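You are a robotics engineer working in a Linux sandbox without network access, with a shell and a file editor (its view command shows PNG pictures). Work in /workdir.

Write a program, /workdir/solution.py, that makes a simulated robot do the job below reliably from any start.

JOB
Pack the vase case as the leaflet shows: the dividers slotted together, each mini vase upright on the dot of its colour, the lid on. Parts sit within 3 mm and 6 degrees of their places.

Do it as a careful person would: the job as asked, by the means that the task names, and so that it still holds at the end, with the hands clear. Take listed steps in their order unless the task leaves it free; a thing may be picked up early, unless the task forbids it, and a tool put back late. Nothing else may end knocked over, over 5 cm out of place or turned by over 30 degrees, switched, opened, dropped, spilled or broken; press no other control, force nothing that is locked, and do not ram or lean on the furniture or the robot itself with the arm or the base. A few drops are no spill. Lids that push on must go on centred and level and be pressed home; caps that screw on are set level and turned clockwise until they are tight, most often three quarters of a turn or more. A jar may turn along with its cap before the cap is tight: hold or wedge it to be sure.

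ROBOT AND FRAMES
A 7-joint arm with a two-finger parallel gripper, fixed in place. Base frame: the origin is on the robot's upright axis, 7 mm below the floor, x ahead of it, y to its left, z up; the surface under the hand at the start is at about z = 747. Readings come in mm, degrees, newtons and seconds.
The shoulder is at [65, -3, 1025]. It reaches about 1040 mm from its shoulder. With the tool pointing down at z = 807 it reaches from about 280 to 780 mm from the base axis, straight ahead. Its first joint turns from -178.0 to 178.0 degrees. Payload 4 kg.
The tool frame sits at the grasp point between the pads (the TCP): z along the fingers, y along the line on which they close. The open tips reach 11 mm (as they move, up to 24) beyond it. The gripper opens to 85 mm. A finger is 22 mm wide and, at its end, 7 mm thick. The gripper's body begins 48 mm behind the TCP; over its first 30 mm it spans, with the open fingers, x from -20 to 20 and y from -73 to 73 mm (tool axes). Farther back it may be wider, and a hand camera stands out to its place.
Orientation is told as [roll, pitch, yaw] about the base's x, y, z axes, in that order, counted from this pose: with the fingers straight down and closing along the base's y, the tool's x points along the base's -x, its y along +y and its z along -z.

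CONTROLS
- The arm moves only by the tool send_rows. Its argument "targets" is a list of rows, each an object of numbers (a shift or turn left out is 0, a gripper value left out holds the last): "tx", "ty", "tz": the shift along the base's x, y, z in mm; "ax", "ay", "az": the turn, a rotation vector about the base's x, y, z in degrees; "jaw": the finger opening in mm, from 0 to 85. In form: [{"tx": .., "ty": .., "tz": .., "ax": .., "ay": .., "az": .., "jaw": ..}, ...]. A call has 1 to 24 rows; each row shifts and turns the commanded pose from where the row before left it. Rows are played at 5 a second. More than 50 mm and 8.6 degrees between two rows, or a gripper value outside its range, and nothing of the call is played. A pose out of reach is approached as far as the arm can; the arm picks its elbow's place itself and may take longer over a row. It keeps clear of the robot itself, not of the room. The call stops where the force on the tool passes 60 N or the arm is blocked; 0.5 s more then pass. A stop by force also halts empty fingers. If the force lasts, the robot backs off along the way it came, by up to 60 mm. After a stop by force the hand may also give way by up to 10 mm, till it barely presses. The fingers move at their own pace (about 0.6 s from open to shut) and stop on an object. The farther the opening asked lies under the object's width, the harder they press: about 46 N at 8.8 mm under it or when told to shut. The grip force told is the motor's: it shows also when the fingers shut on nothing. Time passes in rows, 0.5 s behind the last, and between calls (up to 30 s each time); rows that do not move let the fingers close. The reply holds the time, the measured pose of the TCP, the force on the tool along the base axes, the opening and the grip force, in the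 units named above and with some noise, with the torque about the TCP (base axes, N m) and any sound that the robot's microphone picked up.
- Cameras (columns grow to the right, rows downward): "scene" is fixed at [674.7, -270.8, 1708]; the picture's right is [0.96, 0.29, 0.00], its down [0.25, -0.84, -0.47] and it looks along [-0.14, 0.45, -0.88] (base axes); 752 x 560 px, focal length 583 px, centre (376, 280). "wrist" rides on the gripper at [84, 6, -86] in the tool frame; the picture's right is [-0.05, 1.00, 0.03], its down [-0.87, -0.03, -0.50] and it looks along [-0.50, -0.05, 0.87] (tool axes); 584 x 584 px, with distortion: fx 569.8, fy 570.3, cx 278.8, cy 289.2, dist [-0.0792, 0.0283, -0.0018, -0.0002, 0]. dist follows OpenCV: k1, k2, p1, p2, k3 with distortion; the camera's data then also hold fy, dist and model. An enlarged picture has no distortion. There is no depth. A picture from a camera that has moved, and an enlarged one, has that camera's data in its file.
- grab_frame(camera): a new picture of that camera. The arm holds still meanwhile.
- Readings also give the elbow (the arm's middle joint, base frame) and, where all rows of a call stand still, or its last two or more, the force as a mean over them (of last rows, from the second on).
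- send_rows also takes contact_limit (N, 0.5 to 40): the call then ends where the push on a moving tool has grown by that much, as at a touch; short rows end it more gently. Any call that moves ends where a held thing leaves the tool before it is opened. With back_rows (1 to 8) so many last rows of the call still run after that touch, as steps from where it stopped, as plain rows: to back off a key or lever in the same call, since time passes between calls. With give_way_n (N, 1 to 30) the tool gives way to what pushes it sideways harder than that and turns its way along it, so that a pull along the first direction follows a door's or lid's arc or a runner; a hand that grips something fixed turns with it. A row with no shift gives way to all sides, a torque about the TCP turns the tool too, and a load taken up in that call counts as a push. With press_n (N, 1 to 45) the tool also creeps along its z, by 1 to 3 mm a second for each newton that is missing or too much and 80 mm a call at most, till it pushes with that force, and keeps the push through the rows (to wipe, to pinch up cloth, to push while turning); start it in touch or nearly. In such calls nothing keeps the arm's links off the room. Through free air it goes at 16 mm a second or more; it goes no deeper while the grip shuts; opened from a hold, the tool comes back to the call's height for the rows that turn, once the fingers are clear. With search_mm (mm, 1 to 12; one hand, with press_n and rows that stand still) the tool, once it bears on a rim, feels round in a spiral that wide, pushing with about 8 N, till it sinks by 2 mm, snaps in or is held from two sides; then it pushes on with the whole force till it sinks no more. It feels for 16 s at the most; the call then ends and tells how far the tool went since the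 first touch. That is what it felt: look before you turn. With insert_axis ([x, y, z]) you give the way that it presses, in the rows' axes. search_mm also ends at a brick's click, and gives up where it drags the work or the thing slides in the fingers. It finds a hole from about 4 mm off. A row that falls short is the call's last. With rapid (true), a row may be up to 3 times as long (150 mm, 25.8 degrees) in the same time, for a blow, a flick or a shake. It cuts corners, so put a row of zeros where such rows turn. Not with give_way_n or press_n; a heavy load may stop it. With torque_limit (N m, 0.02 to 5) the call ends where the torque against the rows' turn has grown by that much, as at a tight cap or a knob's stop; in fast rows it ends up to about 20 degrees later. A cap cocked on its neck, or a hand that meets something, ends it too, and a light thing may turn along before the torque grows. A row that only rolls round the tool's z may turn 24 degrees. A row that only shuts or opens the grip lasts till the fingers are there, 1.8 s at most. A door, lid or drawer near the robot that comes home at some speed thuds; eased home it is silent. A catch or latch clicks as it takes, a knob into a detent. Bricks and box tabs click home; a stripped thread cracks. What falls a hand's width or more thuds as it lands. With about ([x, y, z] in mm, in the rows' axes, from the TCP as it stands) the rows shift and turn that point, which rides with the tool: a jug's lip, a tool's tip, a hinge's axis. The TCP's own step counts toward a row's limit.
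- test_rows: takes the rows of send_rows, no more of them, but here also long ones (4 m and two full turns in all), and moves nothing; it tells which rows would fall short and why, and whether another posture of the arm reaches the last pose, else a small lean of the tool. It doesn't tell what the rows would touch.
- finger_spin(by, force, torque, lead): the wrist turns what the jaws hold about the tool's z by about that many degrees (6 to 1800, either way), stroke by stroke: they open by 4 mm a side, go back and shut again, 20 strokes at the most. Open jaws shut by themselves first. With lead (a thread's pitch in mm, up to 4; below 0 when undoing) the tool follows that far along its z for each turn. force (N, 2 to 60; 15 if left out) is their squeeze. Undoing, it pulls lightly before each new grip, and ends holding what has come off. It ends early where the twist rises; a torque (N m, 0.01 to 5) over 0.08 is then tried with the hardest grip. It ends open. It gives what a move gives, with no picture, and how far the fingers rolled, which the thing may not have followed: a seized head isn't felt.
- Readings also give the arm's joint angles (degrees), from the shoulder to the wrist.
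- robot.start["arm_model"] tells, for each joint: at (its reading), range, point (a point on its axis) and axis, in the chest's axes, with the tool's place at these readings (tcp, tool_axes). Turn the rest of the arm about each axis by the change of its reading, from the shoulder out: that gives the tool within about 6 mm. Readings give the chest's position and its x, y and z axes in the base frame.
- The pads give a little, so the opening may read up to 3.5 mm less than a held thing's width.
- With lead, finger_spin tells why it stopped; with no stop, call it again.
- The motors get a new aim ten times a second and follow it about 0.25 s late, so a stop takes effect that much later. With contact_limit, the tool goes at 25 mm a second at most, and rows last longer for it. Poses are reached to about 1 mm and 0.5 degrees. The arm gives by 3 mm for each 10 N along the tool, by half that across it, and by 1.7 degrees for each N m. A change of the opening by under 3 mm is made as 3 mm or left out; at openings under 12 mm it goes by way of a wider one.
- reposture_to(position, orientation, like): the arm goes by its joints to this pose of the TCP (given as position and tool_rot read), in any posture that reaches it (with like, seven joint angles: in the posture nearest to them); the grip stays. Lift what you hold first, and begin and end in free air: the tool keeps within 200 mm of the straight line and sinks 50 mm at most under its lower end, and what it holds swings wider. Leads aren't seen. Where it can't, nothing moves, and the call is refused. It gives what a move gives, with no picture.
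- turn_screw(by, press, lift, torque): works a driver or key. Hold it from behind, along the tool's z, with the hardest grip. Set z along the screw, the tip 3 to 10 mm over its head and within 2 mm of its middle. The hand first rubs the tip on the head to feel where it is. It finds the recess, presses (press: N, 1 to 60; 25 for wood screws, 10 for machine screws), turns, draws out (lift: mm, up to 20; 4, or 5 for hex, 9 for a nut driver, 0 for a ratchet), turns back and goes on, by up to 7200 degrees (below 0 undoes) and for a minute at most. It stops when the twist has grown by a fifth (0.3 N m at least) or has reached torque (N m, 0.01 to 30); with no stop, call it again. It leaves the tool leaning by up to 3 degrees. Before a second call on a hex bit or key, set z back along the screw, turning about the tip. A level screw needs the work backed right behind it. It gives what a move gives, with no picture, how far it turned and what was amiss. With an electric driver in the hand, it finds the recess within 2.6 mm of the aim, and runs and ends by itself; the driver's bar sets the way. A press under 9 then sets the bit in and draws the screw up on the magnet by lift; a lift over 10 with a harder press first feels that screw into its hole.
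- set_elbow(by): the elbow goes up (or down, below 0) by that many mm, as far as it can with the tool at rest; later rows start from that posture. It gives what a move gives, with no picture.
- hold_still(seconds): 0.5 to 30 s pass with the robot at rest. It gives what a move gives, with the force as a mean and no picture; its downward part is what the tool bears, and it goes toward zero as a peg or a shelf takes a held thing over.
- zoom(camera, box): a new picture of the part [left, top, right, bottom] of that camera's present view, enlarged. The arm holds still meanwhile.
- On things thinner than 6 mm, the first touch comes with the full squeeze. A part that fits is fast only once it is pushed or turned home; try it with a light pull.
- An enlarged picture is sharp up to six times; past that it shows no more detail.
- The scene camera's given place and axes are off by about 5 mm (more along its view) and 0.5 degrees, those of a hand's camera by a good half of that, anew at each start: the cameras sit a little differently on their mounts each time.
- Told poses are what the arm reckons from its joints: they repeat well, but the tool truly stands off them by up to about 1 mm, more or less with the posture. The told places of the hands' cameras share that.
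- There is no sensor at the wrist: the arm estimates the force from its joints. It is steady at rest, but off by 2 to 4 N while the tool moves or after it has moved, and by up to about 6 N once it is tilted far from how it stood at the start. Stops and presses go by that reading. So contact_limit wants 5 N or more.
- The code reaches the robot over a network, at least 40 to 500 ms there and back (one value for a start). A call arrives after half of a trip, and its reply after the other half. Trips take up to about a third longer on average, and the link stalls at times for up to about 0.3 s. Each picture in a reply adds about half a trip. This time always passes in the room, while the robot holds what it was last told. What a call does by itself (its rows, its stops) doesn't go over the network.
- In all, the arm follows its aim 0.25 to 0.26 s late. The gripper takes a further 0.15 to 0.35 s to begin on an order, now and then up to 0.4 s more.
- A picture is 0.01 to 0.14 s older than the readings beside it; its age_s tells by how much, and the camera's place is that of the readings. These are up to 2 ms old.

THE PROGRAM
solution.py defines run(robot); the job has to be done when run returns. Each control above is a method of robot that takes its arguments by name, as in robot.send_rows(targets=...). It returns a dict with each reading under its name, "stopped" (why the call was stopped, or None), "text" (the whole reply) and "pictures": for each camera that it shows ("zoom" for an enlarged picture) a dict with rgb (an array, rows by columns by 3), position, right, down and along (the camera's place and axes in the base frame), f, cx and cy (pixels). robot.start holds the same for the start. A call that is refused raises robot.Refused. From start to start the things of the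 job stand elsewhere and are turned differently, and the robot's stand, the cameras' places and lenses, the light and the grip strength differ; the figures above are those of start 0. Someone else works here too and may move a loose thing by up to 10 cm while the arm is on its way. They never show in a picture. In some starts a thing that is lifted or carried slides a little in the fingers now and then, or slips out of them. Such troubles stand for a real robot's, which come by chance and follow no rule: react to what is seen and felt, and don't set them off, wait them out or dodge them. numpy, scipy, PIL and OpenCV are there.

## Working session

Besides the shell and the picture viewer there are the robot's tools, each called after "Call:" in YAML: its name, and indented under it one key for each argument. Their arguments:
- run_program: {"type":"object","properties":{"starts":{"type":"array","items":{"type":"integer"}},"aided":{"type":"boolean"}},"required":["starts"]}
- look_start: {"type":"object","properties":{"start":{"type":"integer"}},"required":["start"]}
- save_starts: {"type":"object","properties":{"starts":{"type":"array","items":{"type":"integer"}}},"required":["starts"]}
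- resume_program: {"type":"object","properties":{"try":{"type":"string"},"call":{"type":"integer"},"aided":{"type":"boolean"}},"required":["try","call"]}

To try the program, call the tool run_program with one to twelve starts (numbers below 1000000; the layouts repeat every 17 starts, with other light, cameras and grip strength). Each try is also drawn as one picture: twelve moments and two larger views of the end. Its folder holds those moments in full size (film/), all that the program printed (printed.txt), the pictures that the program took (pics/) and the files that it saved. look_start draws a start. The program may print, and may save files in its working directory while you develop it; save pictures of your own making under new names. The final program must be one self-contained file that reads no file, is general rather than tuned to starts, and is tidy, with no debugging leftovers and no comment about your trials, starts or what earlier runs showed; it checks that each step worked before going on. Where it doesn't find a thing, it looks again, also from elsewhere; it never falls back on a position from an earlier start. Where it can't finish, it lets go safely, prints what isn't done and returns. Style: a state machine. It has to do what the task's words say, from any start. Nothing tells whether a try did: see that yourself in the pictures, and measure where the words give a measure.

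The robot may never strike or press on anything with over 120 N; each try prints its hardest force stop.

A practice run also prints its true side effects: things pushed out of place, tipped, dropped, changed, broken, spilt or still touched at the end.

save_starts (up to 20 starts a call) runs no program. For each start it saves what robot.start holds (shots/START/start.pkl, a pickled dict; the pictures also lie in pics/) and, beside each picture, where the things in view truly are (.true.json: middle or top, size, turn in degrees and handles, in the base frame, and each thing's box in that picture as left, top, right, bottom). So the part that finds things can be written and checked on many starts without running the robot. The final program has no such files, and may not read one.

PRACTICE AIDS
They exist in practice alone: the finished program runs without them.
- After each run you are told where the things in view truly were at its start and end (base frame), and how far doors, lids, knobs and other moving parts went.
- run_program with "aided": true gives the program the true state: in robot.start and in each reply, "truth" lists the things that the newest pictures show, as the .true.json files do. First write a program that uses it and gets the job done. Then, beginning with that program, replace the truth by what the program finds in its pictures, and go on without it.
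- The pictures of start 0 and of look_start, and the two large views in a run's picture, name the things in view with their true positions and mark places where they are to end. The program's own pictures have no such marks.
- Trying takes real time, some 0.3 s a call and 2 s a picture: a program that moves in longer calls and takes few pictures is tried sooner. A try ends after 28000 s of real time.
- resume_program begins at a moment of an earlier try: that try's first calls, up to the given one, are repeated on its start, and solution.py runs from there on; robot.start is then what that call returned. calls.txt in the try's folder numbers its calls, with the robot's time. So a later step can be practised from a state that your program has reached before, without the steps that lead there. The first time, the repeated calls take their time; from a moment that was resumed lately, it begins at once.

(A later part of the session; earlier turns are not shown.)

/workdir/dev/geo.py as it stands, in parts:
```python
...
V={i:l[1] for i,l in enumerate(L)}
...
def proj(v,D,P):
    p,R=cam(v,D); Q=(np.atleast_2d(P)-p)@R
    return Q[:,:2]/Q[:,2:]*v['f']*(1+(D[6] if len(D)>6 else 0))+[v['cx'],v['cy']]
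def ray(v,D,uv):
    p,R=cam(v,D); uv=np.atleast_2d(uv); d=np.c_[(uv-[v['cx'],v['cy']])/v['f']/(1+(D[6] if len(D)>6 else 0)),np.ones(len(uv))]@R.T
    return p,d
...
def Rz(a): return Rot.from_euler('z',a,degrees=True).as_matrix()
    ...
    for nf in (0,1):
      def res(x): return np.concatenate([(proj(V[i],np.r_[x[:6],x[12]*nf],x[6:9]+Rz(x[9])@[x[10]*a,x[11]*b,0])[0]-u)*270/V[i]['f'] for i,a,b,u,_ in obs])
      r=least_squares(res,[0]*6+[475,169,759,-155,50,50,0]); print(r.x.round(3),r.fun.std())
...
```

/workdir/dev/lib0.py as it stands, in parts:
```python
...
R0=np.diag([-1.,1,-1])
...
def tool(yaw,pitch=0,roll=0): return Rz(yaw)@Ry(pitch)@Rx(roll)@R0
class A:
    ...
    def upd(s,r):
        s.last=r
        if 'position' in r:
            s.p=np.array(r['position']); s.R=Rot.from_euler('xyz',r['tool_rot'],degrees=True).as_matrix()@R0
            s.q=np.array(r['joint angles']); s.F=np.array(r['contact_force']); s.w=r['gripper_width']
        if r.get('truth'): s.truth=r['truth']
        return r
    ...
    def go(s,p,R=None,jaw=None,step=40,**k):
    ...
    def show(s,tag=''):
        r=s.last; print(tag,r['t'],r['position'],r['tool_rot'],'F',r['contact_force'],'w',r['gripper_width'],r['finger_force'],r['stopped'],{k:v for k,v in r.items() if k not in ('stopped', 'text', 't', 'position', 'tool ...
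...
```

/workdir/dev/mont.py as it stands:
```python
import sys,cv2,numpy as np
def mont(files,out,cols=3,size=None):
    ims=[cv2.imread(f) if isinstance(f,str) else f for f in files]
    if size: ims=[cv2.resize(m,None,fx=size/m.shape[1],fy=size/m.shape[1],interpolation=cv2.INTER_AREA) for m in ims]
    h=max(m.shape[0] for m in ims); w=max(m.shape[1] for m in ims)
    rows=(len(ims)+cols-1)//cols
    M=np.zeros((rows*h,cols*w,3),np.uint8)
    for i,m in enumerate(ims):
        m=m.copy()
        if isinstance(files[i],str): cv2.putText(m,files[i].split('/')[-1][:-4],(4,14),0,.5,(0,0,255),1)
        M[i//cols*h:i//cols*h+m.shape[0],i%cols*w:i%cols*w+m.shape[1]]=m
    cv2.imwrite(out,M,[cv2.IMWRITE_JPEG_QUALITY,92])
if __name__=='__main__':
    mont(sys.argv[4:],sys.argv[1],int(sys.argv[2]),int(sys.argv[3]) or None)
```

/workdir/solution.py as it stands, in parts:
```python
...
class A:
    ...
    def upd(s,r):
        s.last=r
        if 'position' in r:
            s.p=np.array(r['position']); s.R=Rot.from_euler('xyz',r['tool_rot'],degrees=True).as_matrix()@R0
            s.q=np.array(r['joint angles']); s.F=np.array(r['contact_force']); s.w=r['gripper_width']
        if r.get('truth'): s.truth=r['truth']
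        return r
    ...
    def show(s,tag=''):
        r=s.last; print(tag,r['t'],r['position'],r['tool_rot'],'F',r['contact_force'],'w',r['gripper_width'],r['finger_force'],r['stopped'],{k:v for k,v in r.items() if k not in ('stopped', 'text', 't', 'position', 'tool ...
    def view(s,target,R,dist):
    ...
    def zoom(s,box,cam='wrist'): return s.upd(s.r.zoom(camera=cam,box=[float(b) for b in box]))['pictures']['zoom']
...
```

```bash
cd /workdir; python3 - <<'EOF'
import json,numpy as np
D={}
for i in range(17):
    T={t['name']:t for t in json.load(open(f'shots/{i}/pics/000_scene.true.json'))['things']}
    T.update({t['name']:t for t in json.load(open(f'shots/{i}/pics/000_wrist.true.json'))['things']})
    if 'blue project board' not in T: continue
    b=T['blue project board']['size'][0]
    for n,t in T.items():
        for k in range(3): D.setdefault((n if 'mini' not in n else 'vase',k),[]).append(((t['size'][k]-.5)/(b+.5)*805,(t['size'][k]+.5)/(b-.5)*805))
    if 'vase case leaflet' in T:
        B=T['blue project board'];l=T['vase case leaflet'];a=np.radians(B['yaw']);d=np.array(l['centre'])-B['centre']
        print(i,'leaflet',round(d[0]*np.cos(a)+d[1]*np.sin(a)),round(-d[0]*np.sin(a)+d[1]*np.cos(a)),l['yaw']-B['yaw'],B['size'][1]/2)
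for k,v in D.items():
    v=np.array(v); print(k,v[:,0].max().round(2),v[:,1].min().round(2))
EOF
sed -i "s/    for i,l in enumerate(L):\r\?$/    for i,l in list(enumerate(L))+[(k,('case',V[k])) for k in (124,128,133)]:/" dev/geo.py; python3 dev/geo.py
```

```text
4 leaflet -89 311 -7.0 161.0
14 leaflet -54 287 2.0 160.0
('vase case', 0) 170.46 170.73
('vase case', 1) 120.47 120.77
('vase case', 2) 32.55 32.61
('long divider', 0) 148.25 148.38
('long divider', 1) 1.55 2.41
('long divider', 2) 28.66 28.77
('short divider', 0) 98.44 98.56
('short divider', 1) 1.55 2.41
('short divider', 2) 28.66 28.77
('vase', 0) 43.95 44.25
('vase', 1) 43.95 44.25
('vase', 2) 53.67 53.8
('clear case lid', 0) 166.13 166.57
('clear case lid', 1) 116.44 116.57
('clear case lid', 2) 62.08 62.3
('blue project board', 0) 804.04 805.96
('blue project board', 1) 316.05 316.37
('blue project board', 2) 16.27 16.41
('vase case leaflet', 0) 413.59 412.56
('vase case leaflet', 1) 189.79 189.84
('vase case leaflet', 2) 260.77 260.48
73 15.2939697499425
[ 1.09500e+00 -5.23000e-01 -4.56500e+00 -1.90000e-02  2.90000e-02
 -6.40000e-01  4.74358e+02  1.68325e+02  7.61777e+02 -1.54752e+02
  5.09310e+01  5.09000e+01  0.00000e+00] 0.11773782930544675
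10 6 [-0.14 -0.08] [0.06 0.08]
11 6 [ 0.14 -0.01] [0.04 0.04]
14 6 [-0.16  0.07] [0.08 0.04]
17 6 [-0.08  0.06] [0.07 0.06]
18 6 [ 0.02 -0.17] [0.08 0.05]
21 6 [ 0.15 -0.05] [0.04 0.05]
24 6 [0.06 0.13] [0.04 0.04]
25 6 [-0.02 -0.12] [0.01 0.04]
26 6 [0.   0.14] [0.04 0.06]
27 6 [0.15 0.07] [0.05 0.07]
124 6 [0.04 0.02] [0.09 0.06]
128 3 [-0.07  0.  ] [0.07 0.1 ]
133 4 [-0.18 -0.1 ] [0.06 0.07]
[ 1.14500e+00 -4.98000e-01 -4.80000e+00 -1.50000e-02  2.20000e-02
 -6.19000e-01  4.74352e+02  1.68323e+02  7.61708e+02 -1.54775e+02
  5.14720e+01  5.14410e+01 -1.00000e-02] 0.11669373751975792
[ 83.8   6.1 -85.4] [[-0.0491 -0.8673 -0.4954]
 [ 0.9982 -0.0263 -0.0529]
 [ 0.0328 -0.4971  0.867 ]]
```

```bash
cd /workdir; sed -i 's/\[x\[10\]\*a,x\[11\]\*b,0\]/[50*a,50*b,0]/' dev/geo.py; python3 dev/geo.py | head -4; cat > dev/geo2.py <<'EOF'
from geo import *
np.set_printoptions(suppress=True,precision=2)
X=np.load('cal0.npy'); D=X[:6]
def fit(name,obs,model,x0,names):
    def res(x):
        M=model(x); out=[]
        for vi,off,d in obs:
            v=V[vi]
            for k,pts in d.items():
                U=proj(v,D,M[k])
                for p in pts:
                    e=U-(np.array(p)-off[:2])*(off[2] if len(off)>2 else 1); out.append(e[np.argmin((e**2).sum(1))]*260/v['f'])
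        return np.concatenate(out)
    r=least_squares(res,x0,loss='soft_l1',f_scale=.3); print(name,dict(zip(names.split(),r.x.round(2).tolist())),r.fun.std())
def four(x,pts): return np.array([x[:3]+Rz(x[3]+90*k)@p for k in range(4) for p in pts])
def rect(x,a,b,z): return np.array([x[:3]+Rz(x[3])@[i*a,j*b,z] for i in(-1,1) for j in(-1,1)])
fit('vase',[(138,(584,0),dict(tip=[(862,102),(1060,291),(871,489),(675,300)],fc=[(724,151),(990,146),(1006,156),(1011,421),(1001,439),(735,443),(719,433),(714,169)],m=[(740,183),(969,178),(973,408),(745,412)])),
(143,(1168,0),dict(m=[(1346,325),(1547,323),(1548,445),(1364,447)],tip=[(1286,281),(1622,270),(1447,158)],fc=[(1323,246),(1567,245)],r=[(1449,33),(1302,155),(1613,150)],b=[(1327,4),(1577,0)])),
(148,(0,584),dict(m=[(166,932),(374,928),(376,1085),(180,1088)],tip=[(105,919),(453,916),(271,776)],r=[(443,812)],b=[(159,667),(405,661)],fc=[(146,855),(392,857)])),
(153,(584,584),dict(b=[(850,611),(675,682),(1040,673)],r=[(725,737)],tip=[(722,918),(984,915)],m=[(850,1065),(722,1093),(997,1088),(865,1113)],fc=[(841,985),(855,973),(686,1012)]))],
lambda x:dict(b=four(x,[(x[4],x[4],0)]),r=four(x,[(x[5],0,x[6])]),tip=four(x,[(x[7],0,x[8])]),fc=four(x,[(x[9],x[10],x[11]),(x[9],-x[10],x[11])]),m=four(x,[(x[12],x[12],x[13])])),
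[601,-50,756,179,15,21,20,22,40,16,15,44,12,54],'x y z yaw base ridge rz tip tz fa fb fz mouth h')
k=1/.847;t=494.7
fit('case',[(124,(584,584),dict(ro=[(633,716),(1108,703),(1114,1035),(637,1036)],ri=[(646,729),(1095,716),(1101,1023),(650,1024)],lo=[(628,706),(1119,691),(1125,1046),(632,1047)])),
(128,(1168,584),dict(ro=[(1184,776),(1717,768),(1674,1015),(1255,1015)],ri=[(1203,790),(1699,783),(1663,1007),(1266,1008)],lo=[(1169,747),(1735,737)],bo=[(1190,711),(1718,700)],fl=[(1282,957),(1652,956)])),
(133,(0,0),dict(ro=[(80,118),(470,107),(435,470),(163,473)],ri=[(100,133),(452,122),(425,465),(174,466)],lo=[(63,86),(489,71)],bo=[(80,55),(476,40)],fl=[(182,416),(419,413)])),
(12,(0,0,k),dict(rib=[(166,213),(167,277)])),(13,(t,0,k),dict(rib=[(766,222),(767,288)])),(15,(2*t,0,k),dict(rib=[(1162,298),(1175,352)])),(16,(0,t,k),dict(rib=[(269,801),(264,856)])),(19,(t,t,k),dict(rib=[(690,865),(755,865)])),(29,(0,3*t,k),dict(rib=[(189,1845),(254,1845)]))],
lambda x:dict(ro=rect(x,x[4],x[5],x[6]),ri=rect(x,x[7],x[8],x[6]),lo=rect(x,x[9],x[10],x[11]),bo=rect(x,x[9],x[10],0),fl=rect(x,x[7],x[8],x[12]),rib=rect(x,*x[13:16])),
[475,169,756,-155,80,55,33,76,51,85,60,23,5,73,2.7,28],'x y z yaw rox roy h rix riy lox loy lz floor ribx riby ribz')
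fit('lid',[(104,(0,0),dict(top=[(29,131),(535,107),(535,450),(63,463)],ht=[(333,328),(237,331)])),
(109,(584,0),dict(bb=[(605,116),(1126,96)],bt=[(600,131),(1130,111)],top=[(1149,203),(1091,395)],hb=[(823,311),(914,309)],ht=[(822,345),(916,343),(826,376),(915,375)]))],
lambda x:dict(top=rect(x,x[4],x[5],x[6]),bb=rect(x,x[4],x[5],0),bt=rect(x,x[4],x[5],x[7]),hb=rect(x,x[8],x[9],x[6]),ht=rect(x,x[8],x[9],x[10])),[287,450,756,124,83,58,46,6,13,7,62],'x y z yaw a b h band ha hb hh')
# divider outline in its own plane
for vi,off,c,yaw,pts in ((114,(1168,0),(444,452),117,[(1224,248),(1232,240),(1441,235),(1451,247),(1451,291),(1463,291),(1463,247),(1472,234),(1686,227),(1696,236),(1708,338),(1699,344),(1219,355),(1210,347)]),(119,(0,584),(606,319),131,[(91,909),(98,902),(528,757),(539,762),(553,837),(548,843),(383,891),(372,883),(371,850),(362,852),(359,897),(222,937),(216,900),(209,902),(202,942),(85,977),(79,971)])):
    p,d=ray(V[vi],D,np.array(pts)-off); n=Rz(yaw)[:,1]; c=np.array([*c,756.]); n=n*np.sign((p-c)@n); 
    P=p+d*(((c+n-p)@n)/(d@n))[:,None]; print(((P-c)@Rz(yaw))[:,[0,2]].round(1).tolist())
EOF
cd dev; python3 geo2.py; cd ..; python3 -c "
import pickle,cv2,sys
sys.path.insert(0,'dev')
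from mont import mont
L,cp,cR=pickle.load(open('dev/log4.pkl','rb'))
mont([L[i][1]['rgb'][...,::-1].copy() for i in (3,4,5,6,8,9)],'v/a.jpg',3,450)
"
```

```text
73 15.2939697499425
[ 9.78000e-01 -5.36000e-01  2.78000e-01 -2.10000e-02  4.90000e-02
 -6.81000e-01  4.74370e+02  1.68331e+02  7.61960e+02 -1.54707e+02
  5.00000e+01  5.00000e+01  0.00000e+00] 0.11989716843194854
vase {'x': 600.8, 'y': -50.73, 'z': 756.28, 'yaw': 179.09, 'base': 16.78, 'ridge': 21.52, 'rz': 12.47, 'tip': 21.95, 'tz': 35.74, 'fa': 15.92, 'fb': 14.49, 'fz': 44.82, 'mouth': 11.94, 'h': 54.04} 0.35398031111205847
case {'x': 474.5, 'y': 168.09, 'z': 756.98, 'yaw': -154.75, 'rox': 79.75, 'roy': 54.72, 'h': 31.33, 'rix': 75.27, 'riy': 50.18, 'lox': 85.41, 'loy': 60.27, 'lz': 22.12, 'floor': 4.59, 'ribx': 73.2, 'riby': 2.79, 'ribz': 28.98} 0.3421117660542411
lid {'x': 286.61, 'y': 449.37, 'z': 757.4, 'yaw': 125.17, 'a': 83.01, 'b': 58.02, 'h': 43.81, 'band': 6.88, 'ha': 15.36, 'hb': 9.05, 'hh': 59.19} 0.4725593833182174
[[-49.4, 2.6], [-48.0, 0.5], [-3.7, 0.2], [-1.6, 3.4], [-1.4, 14.6], [1.1, 14.7], [0.9, 3.5], [2.8, 0.1], [47.4, -0.7], [49.2, 1.7], [49.2, 26.9], [47.4, 28.2], [-47.2, 29.2], [-49.2, 27.3]]
[[-72.7, 3.1], [-70.2, 1.2], [72.2, -1.1], [74.8, 1.8], [74.8, 26.3], [73.4, 27.7], [29.5, 28.1], [26.5, 24.5], [26.6, 13.6], [23.8, 13.3], [22.6, 27.8], [-20.5, 28.3], [-23.7, 14.6], [-26.1, 14.6], [-27.4, 28.1], [-70.2, 28.8], [-73.1, 25.9]]
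```

View /workdir/v/a.jpg

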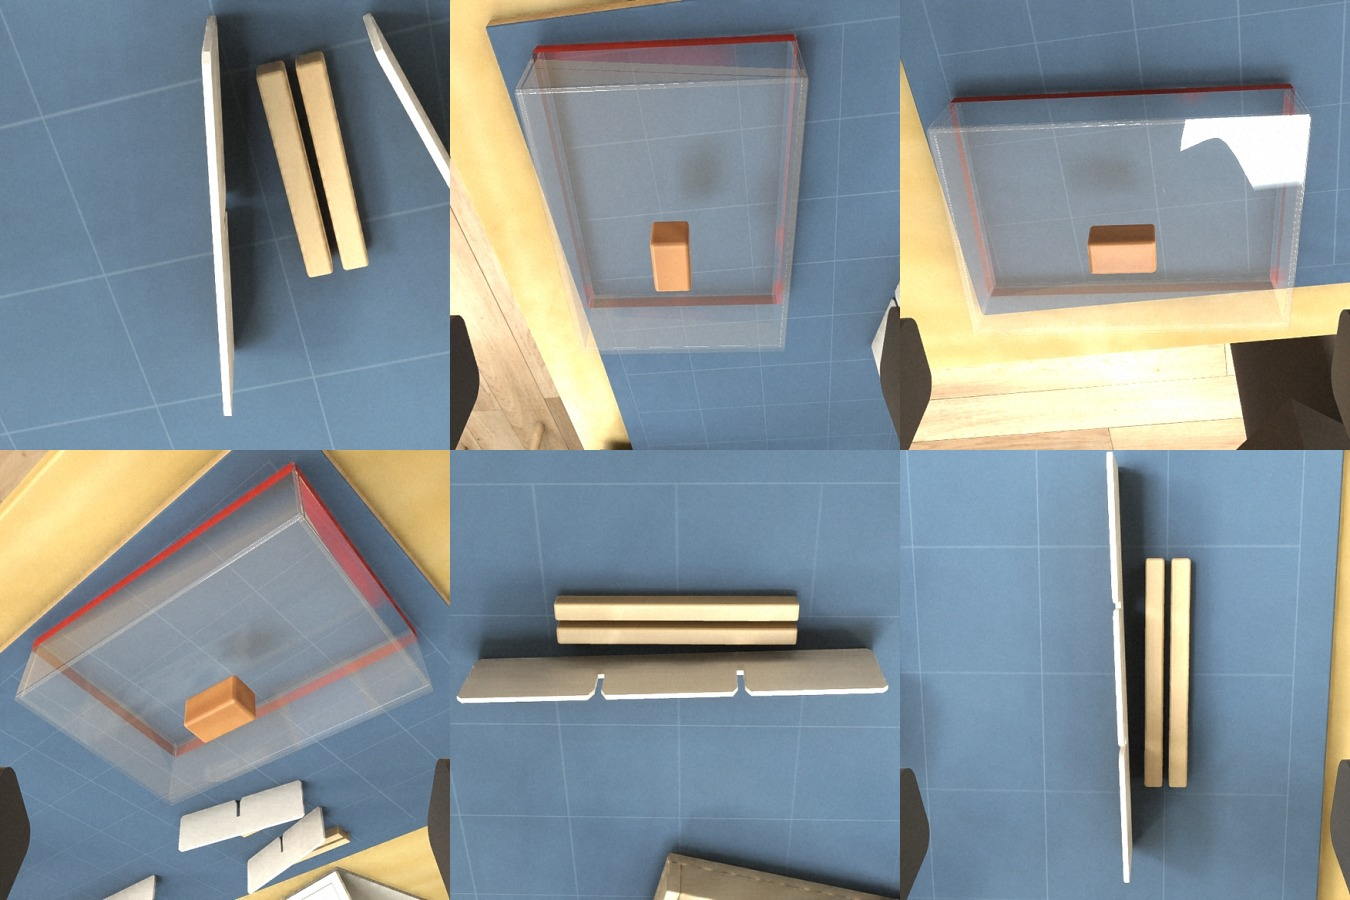

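```bash
cd /workdir; cat > dev/e3.py <<'EOF'
def run(robot):
    a=A(robot)
    K=('tx','ty','tz','ax','ay','az')
    def rows(L,**k): return a.upd(robot.send_rows(targets=[dict(zip(K,map(float,r))) for r in L],**k))
    def err(): return np.r_[a.p-P,Rot.from_matrix(a.R@R.T).as_rotvec(degrees=True)]
    def pr(t): print(t,err().round(2).tolist(),a.F.tolist())
    for P,R in ((np.array([475,169,900.]),tool(-155)),(np.array([600,268,900.]),tool(-70))):
        r=a.upd(robot.reposture_to(position=P.tolist(),orientation=Rot.from_matrix(R@R0).as_euler('xyz',degrees=True).tolist(),like=[20,30,0,90,0,60,20])); pr('rep'); print(a.q,r['t'])
        rows([[0,0,20,0,0,0]]);rows([[0,0,-20,0,0,0]]); pr('down')
        rows([[0,0,-20,0,0,0]]);rows([[0,0,20,0,0,0]]); pr('up')
        rows([[0,0,20,0,0,0]]);rows([[0,0,-2,0,0,0]]*10); pr('slowdown')
        a.upd(robot.hold_still(seconds=4)); pr('wait')
        d=np.array([-1.5,3,3,1,.5,1.])
        for rep in range(2):
            pts=[0]+[(-.8)**i for i in range(11) for _ in (0,1)]+[0]
            rows([d*s for s in np.diff(pts)]); pr('dither'); d=-d
        d=np.array([-1,2.5,6,.8,0,.8]); c=np.zeros(6); tot=np.zeros(6)
        for rep in range(5):
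            rows([d+c,d*0,-d/2,-d/2]); tot+=c; pr('runup'); c=-err()
        for i in range(4): rows([[0,0,-2,0,0,0]]); pr('desc')
        rows([[0,0,8,0,0,0]]); print(a.q)
    v=a.T('red'); c=np.array(v['centre']); R=tool(-75)
    a.go(c+[0,0,100],R,jaw=60)
    tgt=np.array([c[0],c[1],756+33+22.]); a.go(tgt,R)
    for j in (48,39,39,39,None,None):
        a.upd(robot.send_rows(targets=[dict(jaw=j) if j else {}])); a.show('jaw%s'%j)
    for j in (39,39,None,None):
        a.go(a.p+[0,0,20],R,jaw=j); a.show('lift%s'%j)
    a.upd(robot.hold_still(seconds=10)); a.show('hold')
    a.go(tgt+[0,0,-4],R,contact_limit=6); a.show('down')
    for j in (47,50,20,14,12,10,7,0,6,9):
        a.upd(robot.send_rows(targets=[dict(jaw=j)])); a.show('jaw%s'%j)
        if j==50: a.go(a.p+[0,0,80],R)
EOF
cat dev/lib0.py dev/e3.py > solution.py
```

```text
(no output)
```

Call:
run_program:
  starts: [0]
  aided: true

```text
start 0: the program ran to its end; ended at 122 s after 65 calls; force stops 0; side effects: none; picture: runs/005_start0/film.png
truly, at the start (base frame, mm): vase case middle [475.0, 169.0, 772.0], turned -155.0 degrees; long divider middle [606.0, 319.0, 770.0], turned 131.0 degrees; short divider middle [444.0, 452.0, 770.0], turned 117.0 degrees; short divider middle [495.0, 483.0, 770.0], turned 146.0 degrees; red mini vase middle [715.0, 19.0, 783.0], turned -30.0 degrees; orange mini vase middle [775.0, 183.0, 783.0], turned -117.0 degrees; yellow mini vase middle [601.0, -50.0, 783.0], turned 179.0 degrees; green mini vase middle [612.0, 54.0, 783.0], turned -64.0 degrees; blue mini vase middle [822.0, 112.0, 783.0], turned 175.0 degrees; purple mini vase middle [604.0, 125.0, 783.0], turned -69.0 degrees; clear case lid middle [287.0, 450.0, 787.0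], turned 124.0 degrees; blue project board middle [545.0, 268.0, 756.0], turned -51.0 degrees
truly, at the end (base frame, mm): vase case middle [475.0, 169.0, 772.0], turned -155.0 degrees; long divider middle [606.0, 319.0, 770.0], turned 131.0 degrees; short divider middle [444.0, 452.0, 770.0], turned 117.0 degrees; short divider middle [495.0, 483.0, 770.0], turned 146.0 degrees; red mini vase middle [715.0, 19.0, 783.0], turned -31.0 degrees; yellow mini vase middle [601.0, -50.0, 783.0], turned 179.0 degrees; green mini vase middle [612.0, 54.0, 783.0], turned -64.0 degrees; blue mini vase middle [822.0, 112.0, 783.0], turned 175.0 degrees; purple mini vase middle [604.0, 125.0, 783.0], turned -69.0 degrees; clear case lid middle [287.0, 450.0, 787.0], turned 124.0 degrees; blue project board middle [545.0, 268.0, 756.0], turned -51.0 degrees

desc [-0.1, -0.3, -8.3, -0.1, 0.28, -0.0] [1.0, 1.4, 0.0]
[  9.3  52.7 -40.2  61.3  31.9  76.2  65. ]
jaw48 82.9 [714.8, 19.0, 810.3] [-0.1, 0.0, -75.0] F [2.4, 2.2, -1.6] w 48.4 0.0 None {}
jaw39 84.2 [714.9, 19.0, 810.7] [-0.1, 0.0, -75.0] F [2.5, 2.2, -1.4] w 41.2 5.3 None {}
jaw39 85.1 [714.8, 19.0, 810.7] [-0.1, 0.0, -75.0] F [2.4, 2.1, -1.3] w 41.2 4.8 None {}
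jaw39 86.0 [714.8, 18.9, 810.7] [-0.1, 0.0, -75.0] F [2.5, 2.1, -1.3] w 41.2 4.9 None {}
jawNone 86.8 [714.8, 18.9, 810.7] [-0.1, 0.0, -75.0] F [2.5, 2.2, -1.2] w 41.2 4.9 None {}
jawNone 87.7 [714.8, 18.9, 810.7] [-0.1, 0.0, -75.0] F [2.5, 2.2, -1.2] w 41.2 5.3 None {}
lift39 88.6 [714.7, 19.4, 830.3] [-0.1, 0.0, -75.0] F [2.2, 2.8, -2.2] w 41.2 4.6 None {}
lift39 89.6 [715.0, 19.5, 850.7] [0.1, 0.1, -75.1] F [1.6, 0.9, -1.9] w 41.2 5.4 None {}
liftNone 90.6 [715.2, 19.6, 870.7] [0.1, 0.0, -75.1] F [2.2, 1.5, -0.1] w 41.2 4.7 None {}
liftNone 91.5 [714.9, 18.9, 890.2] [0.1, 0.0, -75.1] F [2.3, 1.6, -2.0] w 41.2 5.1 None {}
hold 102.2 [714.8, 18.7, 890.2] [0.1, 0.0, -75.1] F [2.2, 1.5, -1.5] w 41.2 4.9 None {}
STOP stopped in row 3: the force on the tool changed by as much as was asked; the commanded pose now lies on the row's line, as far along as the tool got
down 106.4 [715.3, 19.0, 810.6] [0.1, 0.0, -75.1] F [1.3, 1.7, 1.1] w 41.2 5.6 stopped in row 3: the force on the tool changed by as much as was asked; the commanded pose now lies on the row's line, as far along as the tool got {'stopped in row 3': "the force on the tool changed by as much as was asked; the commanded pose now lies on the row's line, as far along as the tool got"}
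jaw47 107.5 [715.3, 19.0, 810.5] [0.0, 0.0, -75.1] F [1.2, 1.7, 0.4] w 47.2 0.1 None {}
jaw50 108.9 [715.3, 19.0, 810.5] [0.0, 0.0, -74.6] F [1.5, 1.0, 0.2] w 50.4 0.1 None {}
jaw20 111.4 [715.4, 19.3, 891.1] [0.0, 0.0, -75.1] F [1.4, 2.3, 0.8] w 20.4 0.1 None {}
jaw14 112.7 [715.4, 19.2, 891.1] [0.0, 0.0, -75.1] F [1.3, 2.3, 0.9] w 14.4 0.0 None {}
jaw12 114.2 [715.4, 19.2, 891.1] [0.0, 0.0, -75.1] F [1.4, 2.4, 0.9] w 11.2 0.0 None {}
jaw10 115.8 [715.4, 19.2, 891.1] [0.0, 0.0, -75.1] F [1.3, 2.3, 0.8] w 9.2 0.1 None {}
jaw7 117.2 [715.4, 19.2, 891.1] [0.0, 0.0, -75.1] F [1.3, 2.3, 0.8] w 6.4 0.0 None {}
jaw0 118.5 [715.4, 19.2, 891.1] [0.0, 0.0, -75.1] F [1.4, 2.3, 0.8] w 0.0 33.4 None {}
jaw6 120.1 [715.4, 19.2, 891.1] [0.0, 0.0, -75.1] F [1.3, 2.3, 0.8] w 6.0 0.1 None {}
jaw9 121.5 [715.4, 19.2, 891.1] [0.0, 0.0, -75.1] F [1.3, 2.3, 0.9] w 10.0 0.1 None {}
```

```bash
cd /workdir; head -38 runs/005_start0/printed.txt | cut -c1-200
```

```text
rep [-0.1, 0.3, -0.4, 0.01, 0.22, -0.1] [0.0, 3.0, -1.1]
[30.9 28.  12.9 99.1 -7.5 53.9  9.8] 6.2
down [0.5, -0.4, -0.2, -0.08, 0.18, -0.1] [1.5, 0.9, -0.6]
up [0.2, -0.4, 0.6, -0.04, 0.09, -0.1] [1.7, 1.0, -0.7]
slowdown [0.3, -0.1, 0.0, -0.08, 0.18, -0.1] [3.3, 2.0, -1.0]
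wait [0.2, -0.2, 0.1, -0.08, 0.18, -0.1] [3.2, 1.9, -1.0]
dither [0.0, -0.2, 0.5, -0.13, 0.05, 0.0] [1.5, 0.0, -2.1]
dither [0.3, -0.4, -0.5, 0.09, 0.04, 0.1] [1.3, 1.3, -1.4]
runup [0.0, 0.4, 0.4, 0.13, -0.05, 0.2] [2.4, 1.2, -2.3]
runup [0.0, -0.5, -0.5, 0.13, -0.05, -0.2] [0.6, 2.1, -1.3]
runup [0.2, 0.8, 0.2, -0.27, -0.13, -0.1] [1.6, 2.7, -1.5]
runup [-0.2, -0.9, 0.2, 0.19, 0.53, -0.0] [2.7, 0.0, -1.3]
runup [0.2, 0.5, -0.1, -0.14, -0.18, 0.2] [1.9, 3.8, -0.9]
desc [-0.1, 0.4, -2.5, -0.18, -0.08, 0.2] [1.9, 2.4, -1.5]
desc [-0.2, 0.4, -4.5, -0.18, -0.08, 0.2] [0.9, 2.2, -1.0]
desc [0.3, 0.4, -7.1, -0.18, -0.08, 0.2] [0.3, 1.1, -1.2]
desc [0.2, 0.4, -7.9, -0.14, -0.18, 0.2] [0.9, 2.1, -0.1]
[30.  27.7 11.3 99.4 -6.2 53.4  8.9]
rep [-0.1, 0.2, 0.2, 0.0, 0.0, 0.3] [-0.7, 2.3, -2.1]
[  9.3  52.8 -40.5  61.5  32.2  76.   64.9] 44.2
down [0.0, 0.2, -0.1, -0.09, -0.03, 0.2] [1.3, -0.5, -1.2]
up [0.0, -0.3, -0.1, 0.0, 0.0, 0.2] [0.8, 2.1, -0.8]
slowdown [0.2, 0.0, 0.1, -0.09, -0.03, 0.2] [0.1, 2.1, -0.6]
wait [0.2, 0.0, 0.1, 0.0, 0.0, 0.2] [0.1, 2.1, -0.6]
dither [0.3, 0.1, 0.1, -0.09, -0.03, -0.2] [0.0, 1.0, -1.8]
dither [0.1, -0.4, -0.4, -0.19, -0.07, -0.1] [2.3, 3.6, -1.1]
runup [0.0, -0.3, -0.4, 0.19, 0.07, -0.1] [0.7, 2.0, 0.0]
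runup [0.7, 0.2, 0.1, -0.32, -0.01, -0.2] [0.6, 1.8, -0.6]
runup [-0.7, 0.1, 0.8, 0.19, 0.07, 0.4] [1.2, 1.3, -1.8]
runup [0.0, 1.0, -0.5, -0.12, -0.26, -0.1] [0.0, 1.1, -0.8]
runup [0.0, -0.4, -0.1, -0.1, 0.28, 0.1] [1.0, 0.3, -2.2]
desc [0.1, -0.8, -2.1, -0.07, 0.19, 0.0] [2.3, 1.0, -1.0]
desc [0.0, -0.7, -4.2, -0.1, 0.28, 0.1] [1.4, -0.2, -0.7]
desc [0.0, -0.7, -5.9, -0.07, 0.19, 0.1] [1.2, 0.0, -1.3]
desc [-0.1, -0.3, -8.3, -0.1, 0.28, -0.0] [1.0, 1.4, 0.0]
[  9.3  52.7 -40.2  61.3  31.9  76.2  65. ]
jaw48 82.9 [714.8, 19.0, 810.3] [-0.1, 0.0, -75.0] F [2.4, 2.2, -1.6] w 48.4 0.0 None {}
jaw39 84.2 [714.9, 19.0, 810.7] [-0.1, 0.0, -75.0] F [2.5, 2.2, -1.4] w 41.2 5.3 None {}
```

```bash
cd /workdir; mkdir -p src
cat > src/a_geometry.py <<'EOF'
"""Packs the vase case: long divider, short dividers, six vases, lid.

Every part is found by fitting a model of its edges to pictures of the wrist
camera. A state machine (Packer) takes each part through find, grasp, carry,
seat, release and check. Units are mm, degrees and newtons; poses are 4 x 4
matrices in the base frame.
"""
import itertools
import math
from dataclasses import dataclass, field
from enum import Enum, auto

import cv2
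import numpy as np
from scipy import ndimage
from scipy.optimize import least_squares, linear_sum_assignment
from scipy.spatial import ConvexHull
from scipy.spatial.transform import Rotation

# ---------------------------------------------------------------- geometry

X, Y, Z = np.eye(3)
DOWN = np.diag([-1.0, 1.0, -1.0, 1.0])  # the tool at roll = pitch = yaw = 0
inverse = np.linalg.inv
norm = np.linalg.norm


def shift(vector):
    pose = np.eye(4)
    pose[:3, 3] = vector
    return pose


def turn(vector):
    pose = np.eye(4)
    pose[:3, :3] = cv2.Rodrigues(np.radians(vector))[0]
    return pose


def displacement(six):
    return shift(six[:3]) @ turn(six[3:6])


def place_of(pose):
    return pose[:3, 3]


def attitude_of(pose):
    return shift(-place_of(pose)) @ pose


def turn_of(pose):
    return Rotation.from_matrix(pose[:3, :3]).as_rotvec(degrees=True)


def apply(pose, points):
    return np.asarray(points) @ pose[:3, :3].T + pose[:3, 3]


def unit(vectors):
    return vectors / np.maximum(norm(vectors, axis=-1, keepdims=True), 1e-9)


def wrap(angle):
    return (angle + 180) % 360 - 180


def heading(vector):
    return math.degrees(math.atan2(vector[1], vector[0]))


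def angle_between(a, b):
    return math.degrees(math.acos(min(1.0, max(-1.0, a @ b))))


def angle_about(axis, a, b):
    return math.degrees(math.atan2(np.cross(a, b) @ axis, a @ b))


def swing(a, b):
    """The shortest turn that takes the direction a to b."""
    return unit(np.cross(a, b)) * angle_between(a, b)


def lean_of(pose):
    return angle_between(pose[:3, 2], Z)


def gap(a, b):
    """How far two poses are apart, in mm and in degrees."""
    return norm(place_of(a) - place_of(b)), norm(turn_of(inverse(a) @ b))


def box(xs, ys, zs):
    return np.array(list(itertools.product(xs, ys, zs)), float)


def rectangle(half_x, half_y):
    return np.array([(1, -1), (1, 1), (-1, 1), (-1, -1)]) * [half_x, half_y]


def at_height(outline, z):
    return np.column_stack([outline, np.full(len(outline), float(z))])


class Solid:
    """The convex hull of some corners."""

    def __init__(self, corners):
        self.corners = np.asarray(corners, float)
        self.hull = ConvexHull(self.corners)
        self.planes = np.unique(self.hull.equations.round(6), axis=0)
        self.middle = self.corners.mean(axis=0)
        self.radius = norm(self.corners - self.middle, axis=1).max()

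    def distance(self, points):
        return (points @ self.planes[:, :3].T + self.planes[:, 3]).max(axis=1)

    def hides(self, eye, points, margin=0.0, depth=1.0):
        """Which sight lines, followed to `depth` times their length, cross the solid."""
        height = self.planes[:, :3] @ eye + self.planes[:, 3] - margin
        rate = (points - eye) @ self.planes[:, :3].T
        crossing = -height / np.where(rate == 0, 1e-12, rate)
        enters = np.where(rate < 0, crossing, 0).max(axis=1, initial=0)
        leaves = np.where(rate >= 0, crossing, depth).min(axis=1, initial=depth)
        return enters < leaves

    def creases(self):
        """The edges, each as its two ends and the normals of its two faces."""
        normals = self.hull.equations[:, :3]
        for face, neighbours in enumerate(self.hull.neighbors):
            for corner, other in enumerate(neighbours):
                if other > face and normals[face] @ normals[other] < 0.9999:
                    a, b = self.corners[np.delete(self.hull.simplices[face], corner)]
                    yield a, b, normals[face], normals[other]

    def skin(self, spacing):
        """Points all over the surface."""
        points = [self.corners]
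        for a, b, c in self.corners[self.hull.simplices]:
            n = math.ceil(norm([b - a, c - a, c - b], axis=1).max() / spacing)
            shares = np.array([(i, j) for i in range(n + 1) for j in range(n + 1 - i)]) / n
            points.append(a + shares @ [b - a, c - a])
        points = np.vstack(points)
        return points[np.unique(np.round(points / (0.7 * spacing)), axis=0, return_index=True)[1]]


EOF
cat > src/b_arm.py <<'EOF'
# --------------------------------------------------------------------- arm

WIDE_OPEN = 85.0
ROW_KEYS = ("tx", "ty", "tz", "ax", "ay", "az")
MAX_ROWS = 24


class Trouble(Exception):
    """A step did not work as planned."""


def fingertip(opening):
    """How far the fingertips reach beyond the TCP; they swing on 57.5 mm links."""
    return math.sqrt(57.5 ** 2 - (opening / 2 - 5.5) ** 2) - 33.0


def hand_solids(opening):
    """Fingers, palm, wrist and cameras in the tool frame."""
    inner, tip = opening / 2, fingertip(opening)
    knuckle = max(61.0, inner + 31)
    sections = [(11, [(inner, tip), (inner + 7.5, tip), (inner + 7.5, tip - 38), (inner, tip - 38)]),
                (13, [(inner + 5, tip - 18), (inner + 13, tip - 18), (inner + 31, tip - 46), (inner + 5, tip - 46)]),
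                (20, [(inner + 2, tip - 39), (inner + 31, tip - 46), (knuckle, -58), (knuckle, -95), (8, -80)])]
    fingers = [[(x, side * y, z) for x in (-half, half) for y, z in section]
               for side in (-1, 1) for half, section in sections]
    body = [box((-38, 38), (-43, 43), (-150, -68)), box((-47, 47), (-47, 47), (-330, -150)),
            box((38, 110), (-24, 24), (-135, -72)), box((38, 95), (-50, 50), (-215, -155)),
            box((-72, -38), (-25, 25), (-165, -100))]
    return [Solid(corners) for corners in fingers + body]


class Arm:
    """Moves the tool by poses and keeps track of the pose it was last told."""

    def __init__(self, robot):
        self.robot = robot
        self.read(robot.start)
        self.aim = self.pose.copy()
        self.jaw = WIDE_OPEN
        model = robot.start["arm_model"]
        joints = np.array(model["point"])
        self.shoulder = np.array([*joints[0, :2], joints[1, 2]]) + robot.start["chest position"]
        self.upper_arm = norm(joints[3] - joints[1])
        self.forearm = norm(joints[5] - joints[3])
        self.hand = norm(model["tcp"] - joints[5])

    def read(self, reply):
        self.pose = shift(reply["position"])
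        self.pose[:3, :3] = Rotation.from_euler("xyz", reply["tool_rot"], degrees=True).as_matrix() @ DOWN[:3, :3]
        self.joints = np.array(reply["joint angles"])
        self.force = np.array(reply["contact_force"])
        self.opening = reply["gripper_width"]
        self.squeeze = reply["finger_force"]

    def to_wrist(self, pose):
        return place_of(pose) - self.hand * pose[:3, 2] - self.shoulder

    def posture(self, pose):
        """The joint angles for a pose, with the elbow straight up."""
        wrist = self.to_wrist(pose)
        a, b = self.upper_arm, self.forearm
        bend = math.acos(np.clip((wrist @ wrist - a * a - b * b) / (2 * a * b), -1, 1))
        rise = math.asin(unit(wrist)[2]) + math.atan2(b * math.sin(bend), a + b * math.cos(bend))
        outward = unit(wrist * [1, 1, 0])
        forearm = outward * math.cos(rise - bend) + Z * math.sin(rise - bend)
        hinge = unit(np.cross(forearm, pose[:3, 2]))
        return np.array([heading(wrist), 90 - math.degrees(rise), 0.0, math.degrees(bend),
                         -angle_about(forearm, np.cross(Z, outward), hinge), angle_between(forearm, pose[:3, 2]),
                         -angle_about(pose[:3, 2], hinge, -pose[:3, 1])])

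    def reaches(self, pose):
        _, _, _, elbow, roll, wrist, twist = self.posture(pose)
        return 16 < elbow < 139 and abs(roll) < 115 and 14 < wrist < 110 and abs(twist) < 155

    def raise_elbow(self):
        """Takes up the elbow-up posture that all planning assumes; the tool must be in free air."""
        like = np.clip(self.posture(self.aim), -165, 165)
        orientation = Rotation.from_matrix((self.aim @ DOWN)[:3, :3]).as_euler("xyz", degrees=True)
        try:
            self.read(self.robot.reposture_to(position=place_of(self.aim).tolist(),
                                              orientation=orientation.tolist(), like=like.tolist()))
        except self.robot.Refused:
            self.read(self.robot.set_elbow(by=200))

    def twist_and_lean(self, pose):
        """An attitude as the turn of the last joint, roughly, and the lean from straight down."""
        lean = swing(-Z, pose[:3, 2])
        yaw = heading((turn(-lean) @ pose)[:3, 0])
        twist = self.posture(pose)[6]
        return np.array([twist + wrap(yaw - heading(place_of(pose) - self.shoulder) - twist), *lean])

    def line(self, start, end, stride):
        """Poses along a straight line, turning the way round that the last joint allows."""
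        first, last = self.twist_and_lean(start), self.twist_and_lean(end)
        if abs(first[0]) > 150 and abs(first[0] - self.joints[6]) > 250:
            first[0] -= math.copysign(360, first[0])
        if abs(wrap(last[0] - first[0])) < 20:
            last[0] = first[0] + wrap(last[0] - first[0])

        def between(share):
            place = place_of(start) + share * (place_of(end) - place_of(start))
            twist, *lean = first + share * (last - first)
            return shift(place) @ turn(lean) @ turn(Z * (twist + heading(place - self.shoulder) + 180)) @ DOWN

        count = max(1, math.ceil(gap(start, end)[0] / stride))
        while True:
            poses = [between((i + 1) / count) for i in range(count)]
            sharpest = max(gap(a, b)[1] for a, b in zip([start] + poses, poses))
            if sharpest < 8.3:
                return poses
            count = math.ceil(count * sharpest / 8.0)

    def play(self, poses, **options):
        """Sends one row for each pose. Returns why the arm stopped early, or None."""
        for first in range(0, len(poses), MAX_ROWS):
            way = [self.aim] + poses[first:first + MAX_ROWS]
            steps = [np.r_[place_of(b) - place_of(a), turn_of(b @ inverse(a))] for a, b in zip(way, way[1:])]
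            rows = [dict(zip(ROW_KEYS, step.tolist()), jaw=float(self.jaw)) for step in steps]
            reply = self.robot.send_rows(targets=rows, **options)
            self.read(reply)
            self.aim = way[-1]
            if reply["stopped"] or "out of reach" in reply["text"]:
                self.aim = self.stopping_point(way)
                return reply["stopped"] or "out of reach"
        return None

    def stopping_point(self, way):
        """After a stop, the commanded pose lies on the way, as far along as the tool got."""
        options = []
        for a, b in zip(way, way[1:]):
            step = place_of(b) - place_of(a)
            share = np.clip((place_of(self.pose) - place_of(a)) @ step / max(step @ step, 1e-9), 0, 1)
            options.append(shift(share * step) @ a @ turn(share * turn_of(inverse(a) @ b)))
        nearest = min(options, key=lambda pose: sum(gap(pose, self.pose)))
        return nearest if max(gap(nearest, self.pose)) < 1.5 else self.pose.copy()

    def move(self, *goals, stride=45.0):
        """Goes through free air, by way of all the goals."""
        poses = [self.aim]
        for goal in goals:
            poses += self.line(poses[-1], goal, stride)
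        reason = self.play(poses[1:])
        if reason:
            raise Trouble(f"the arm did not arrive: {reason}")
        error = inverse(self.aim) @ self.pose
        trust = 1.0 if max(gap(self.aim, self.pose)) > 2 else 0.2
        self.aim = self.aim @ displacement(trust * np.r_[place_of(error), turn_of(error)])

    def feel(self, goal, limit=6.0, stride=5.0):
        """Goes slowly toward the goal. Returns whether something stopped it."""
        return self.play(self.line(self.aim, goal, stride), contact_limit=limit) is not None

    def set_jaw(self, opening):
        self.jaw = float(np.clip(opening, 0, WIDE_OPEN))
        self.play([self.aim])


EOF
cat > dev/e4.py <<'EOF'
import pickle
def run(robot):
    arm=Arm(robot); truth={}
    def note(r):
        seen={}
        for t in r.get('truth',[]): seen.setdefault(t['name'],[]).append(t)
        for k,v in seen.items():
            if len(v)>=len(truth.get(k,[])): truth[k]=v
    note(robot.start)
    w=robot.start['pictures']['wrist']; C=shift(w['position']); C[:3,:3]=np.array([w['right'],w['down'],w['along']]).T
    M=inverse(arm.pose)@C; log=[]
    def campose(t,dist,yaw,inc): return shift(t)@turn(Z*yaw)@turn(Y*inc)@turn(Z*-90)@turn(X*180)@shift(-Z*dist)@inverse(M)
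    def look(t,dist,tw=0,inc=0,half=None,tag=''):
        t=np.array(t,float); az=heading(t-arm.shoulder)
        for di,dt in ((0,0),(-12,0),(-25,0),(0,30),(0,-30),(15,0),(-35,0)):
            P=campose(t,dist,az+tw+dt,inc+di)
            if arm.reaches(P): break
        else: print('unreach',tag); return
        arm.move(P)
        if abs(arm.joints-arm.posture(P)).max()>45: print(tag,arm.joints,arm.posture(P).round())
        if half:
            h=min(270,w['f']*half/dist); r=robot.zoom(camera='wrist',box=[w['cx']-h,w['cy']-h,w['cx']+h,w['cy']+h]); p=r['pictures']['zoom']
        else: r=robot.grab_frame(camera='wrist'); p=r['pictures']['wrist']
        note(r); log.append((tag,p))
    B=truth.get('blue project board',[dict(centre=[520,270,750],yaw=-47)])[0]; ex=turn(Z*B['yaw'])[:3,0]; c=np.array(B['centre'])
    arm.move(campose(c,480,heading(c-arm.shoulder),0)); arm.raise_elbow()
    for s in (-280,0,300): look(c+ex*s,480,tag='survey')
    for n in list(truth):
        if 'mini' in n: look(truth[n][0]['centre'],260,half=65,tag=n)
    t=truth['vase case'][0]['centre']
    look(t,280,0,0,half=120,tag='case'); look(t,230,-100,22,tag='case'); look(t,230,100,22,tag='case')
    look(truth['long divider'][0]['centre'],260,half=100,tag='long'); look(truth['short divider'][0]['centre'],260,half=100,tag='short')
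    look(truth['clear case lid'][0]['centre'],300,0,20,tag='lid')
    pickle.dump(dict(log=log,truth=truth,M=M,start=robot.start),open('log.pkl','wb'))
EOF
cat src/a_geometry.py src/b_arm.py dev/e4.py > solution.py; python3 - <<'EOF'
import pickle,numpy as np
import solution as S
class R: start=pickle.load(open('shots/0/start.pkl','rb'))
a=S.Arm(R)
L,cp,cR=pickle.load(open('dev/log4.pkl','rb'))
for l in L[::4]:
    P=S.shift(l[2]);P[:3,:3]=l[3]; print(l[4],a.posture(P).round(),a.twist_and_lean(P).round(), S.gap(a.line(a.aim,P,45)[-1],P)[1].round(3))
M=S.shift(cp);M[:3,:3]=cR
P=S.shift([500,0,750])@S.turn(S.Z*-90)@S.turn(S.X*180)@S.shift(-S.Z*300)@S.inverse(M); print(P.round(2),a.posture(P))
EOF
```

```text
[ 67.   29.6   6.8 111.4  30.7  20.9 118.3] [ 62.  30.   0. 111.  39.  23. 111.] [153.  11. -22.   0.] 0.0
[78.4 44.   7.3 59.8  2.6 82.7 50.8] [75. 44.  0. 59.  7. 83. 48.] [53. -8. -5.  0.] 0.0
[ 36.4  60.3  23.7  33.7 -20.4  88.4  17.7] [30. 60.  0. 33. -0. 87. 11.] [11.  0. -0.  0.] 0.0
[  1.5  35.4   2.   90.3 -30.   70.7 129.1] [  0.  36.   0.  90. -29.  70. 128.] [96. 27. 13. -0.] 0.0
[35.  27.5 10.5 96.9 -5.9 55.8 92.8] [28. 28.  0. 97.  0. 56. 87.] [87.  0. -0.  0.] 0.0
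[ 42.9  34.8  34.2  89.4 -20.8  62.5  21.8] [22. 32.  0. 88.  0. 60.  3.] [ 4. -0.  0.  0.] 0.0
[ 47.3  35.9  47.7  93.2 -29.1  63.9 -11.5] [ 18.  30.   0.  92.  -0.  58. -37.] [-37.   0.  -0.   0.] 0.0
[  73.2   47.7   87.2  108.4  -49.9   75.6 -125.9] [  23.   22.    0.  107.   -0.   51. -178.] [-178.    0.   -0.    0.] 0.0
[ 57.9  41.2  43.8 113.1  28.2  12.6  95.8] [ 28.  35.   0. 112.  76.  34.  55.] [140. -20. -35.   0.] 0.0
[  4.6  56.5   8.6  48.4  -7.5  75.6 106.9] [  2.  56.   0.  48.  -0.  75. 103.] [103.   0.   0.  -0.] 0.0
[[ 8.7000e-01  3.0000e-02  5.0000e-01  4.6962e+02]
 [ 5.0000e-02 -1.0000e+00 -3.0000e-02 -8.3000e-01]
 [ 5.0000e-01  5.0000e-02 -8.7000e-01  9.3411e+02]
 [ 0.0000e+00  0.0000e+00  0.0000e+00  1.0000e+00]] [  2.11166216   7.21170274   0.         132.50068856  15.6451436
  10.9141651  -14.39401028]
```

```bash
cd /workdir; sed -i 's/(15,0),(-35,0))/(15,0),(-35,0),(0,60),(25,0),(-45,0))/' dev/e4.py; cat src/a_geometry.py src/b_arm.py dev/e4.py > solution.py
```

```text
(no output)
```

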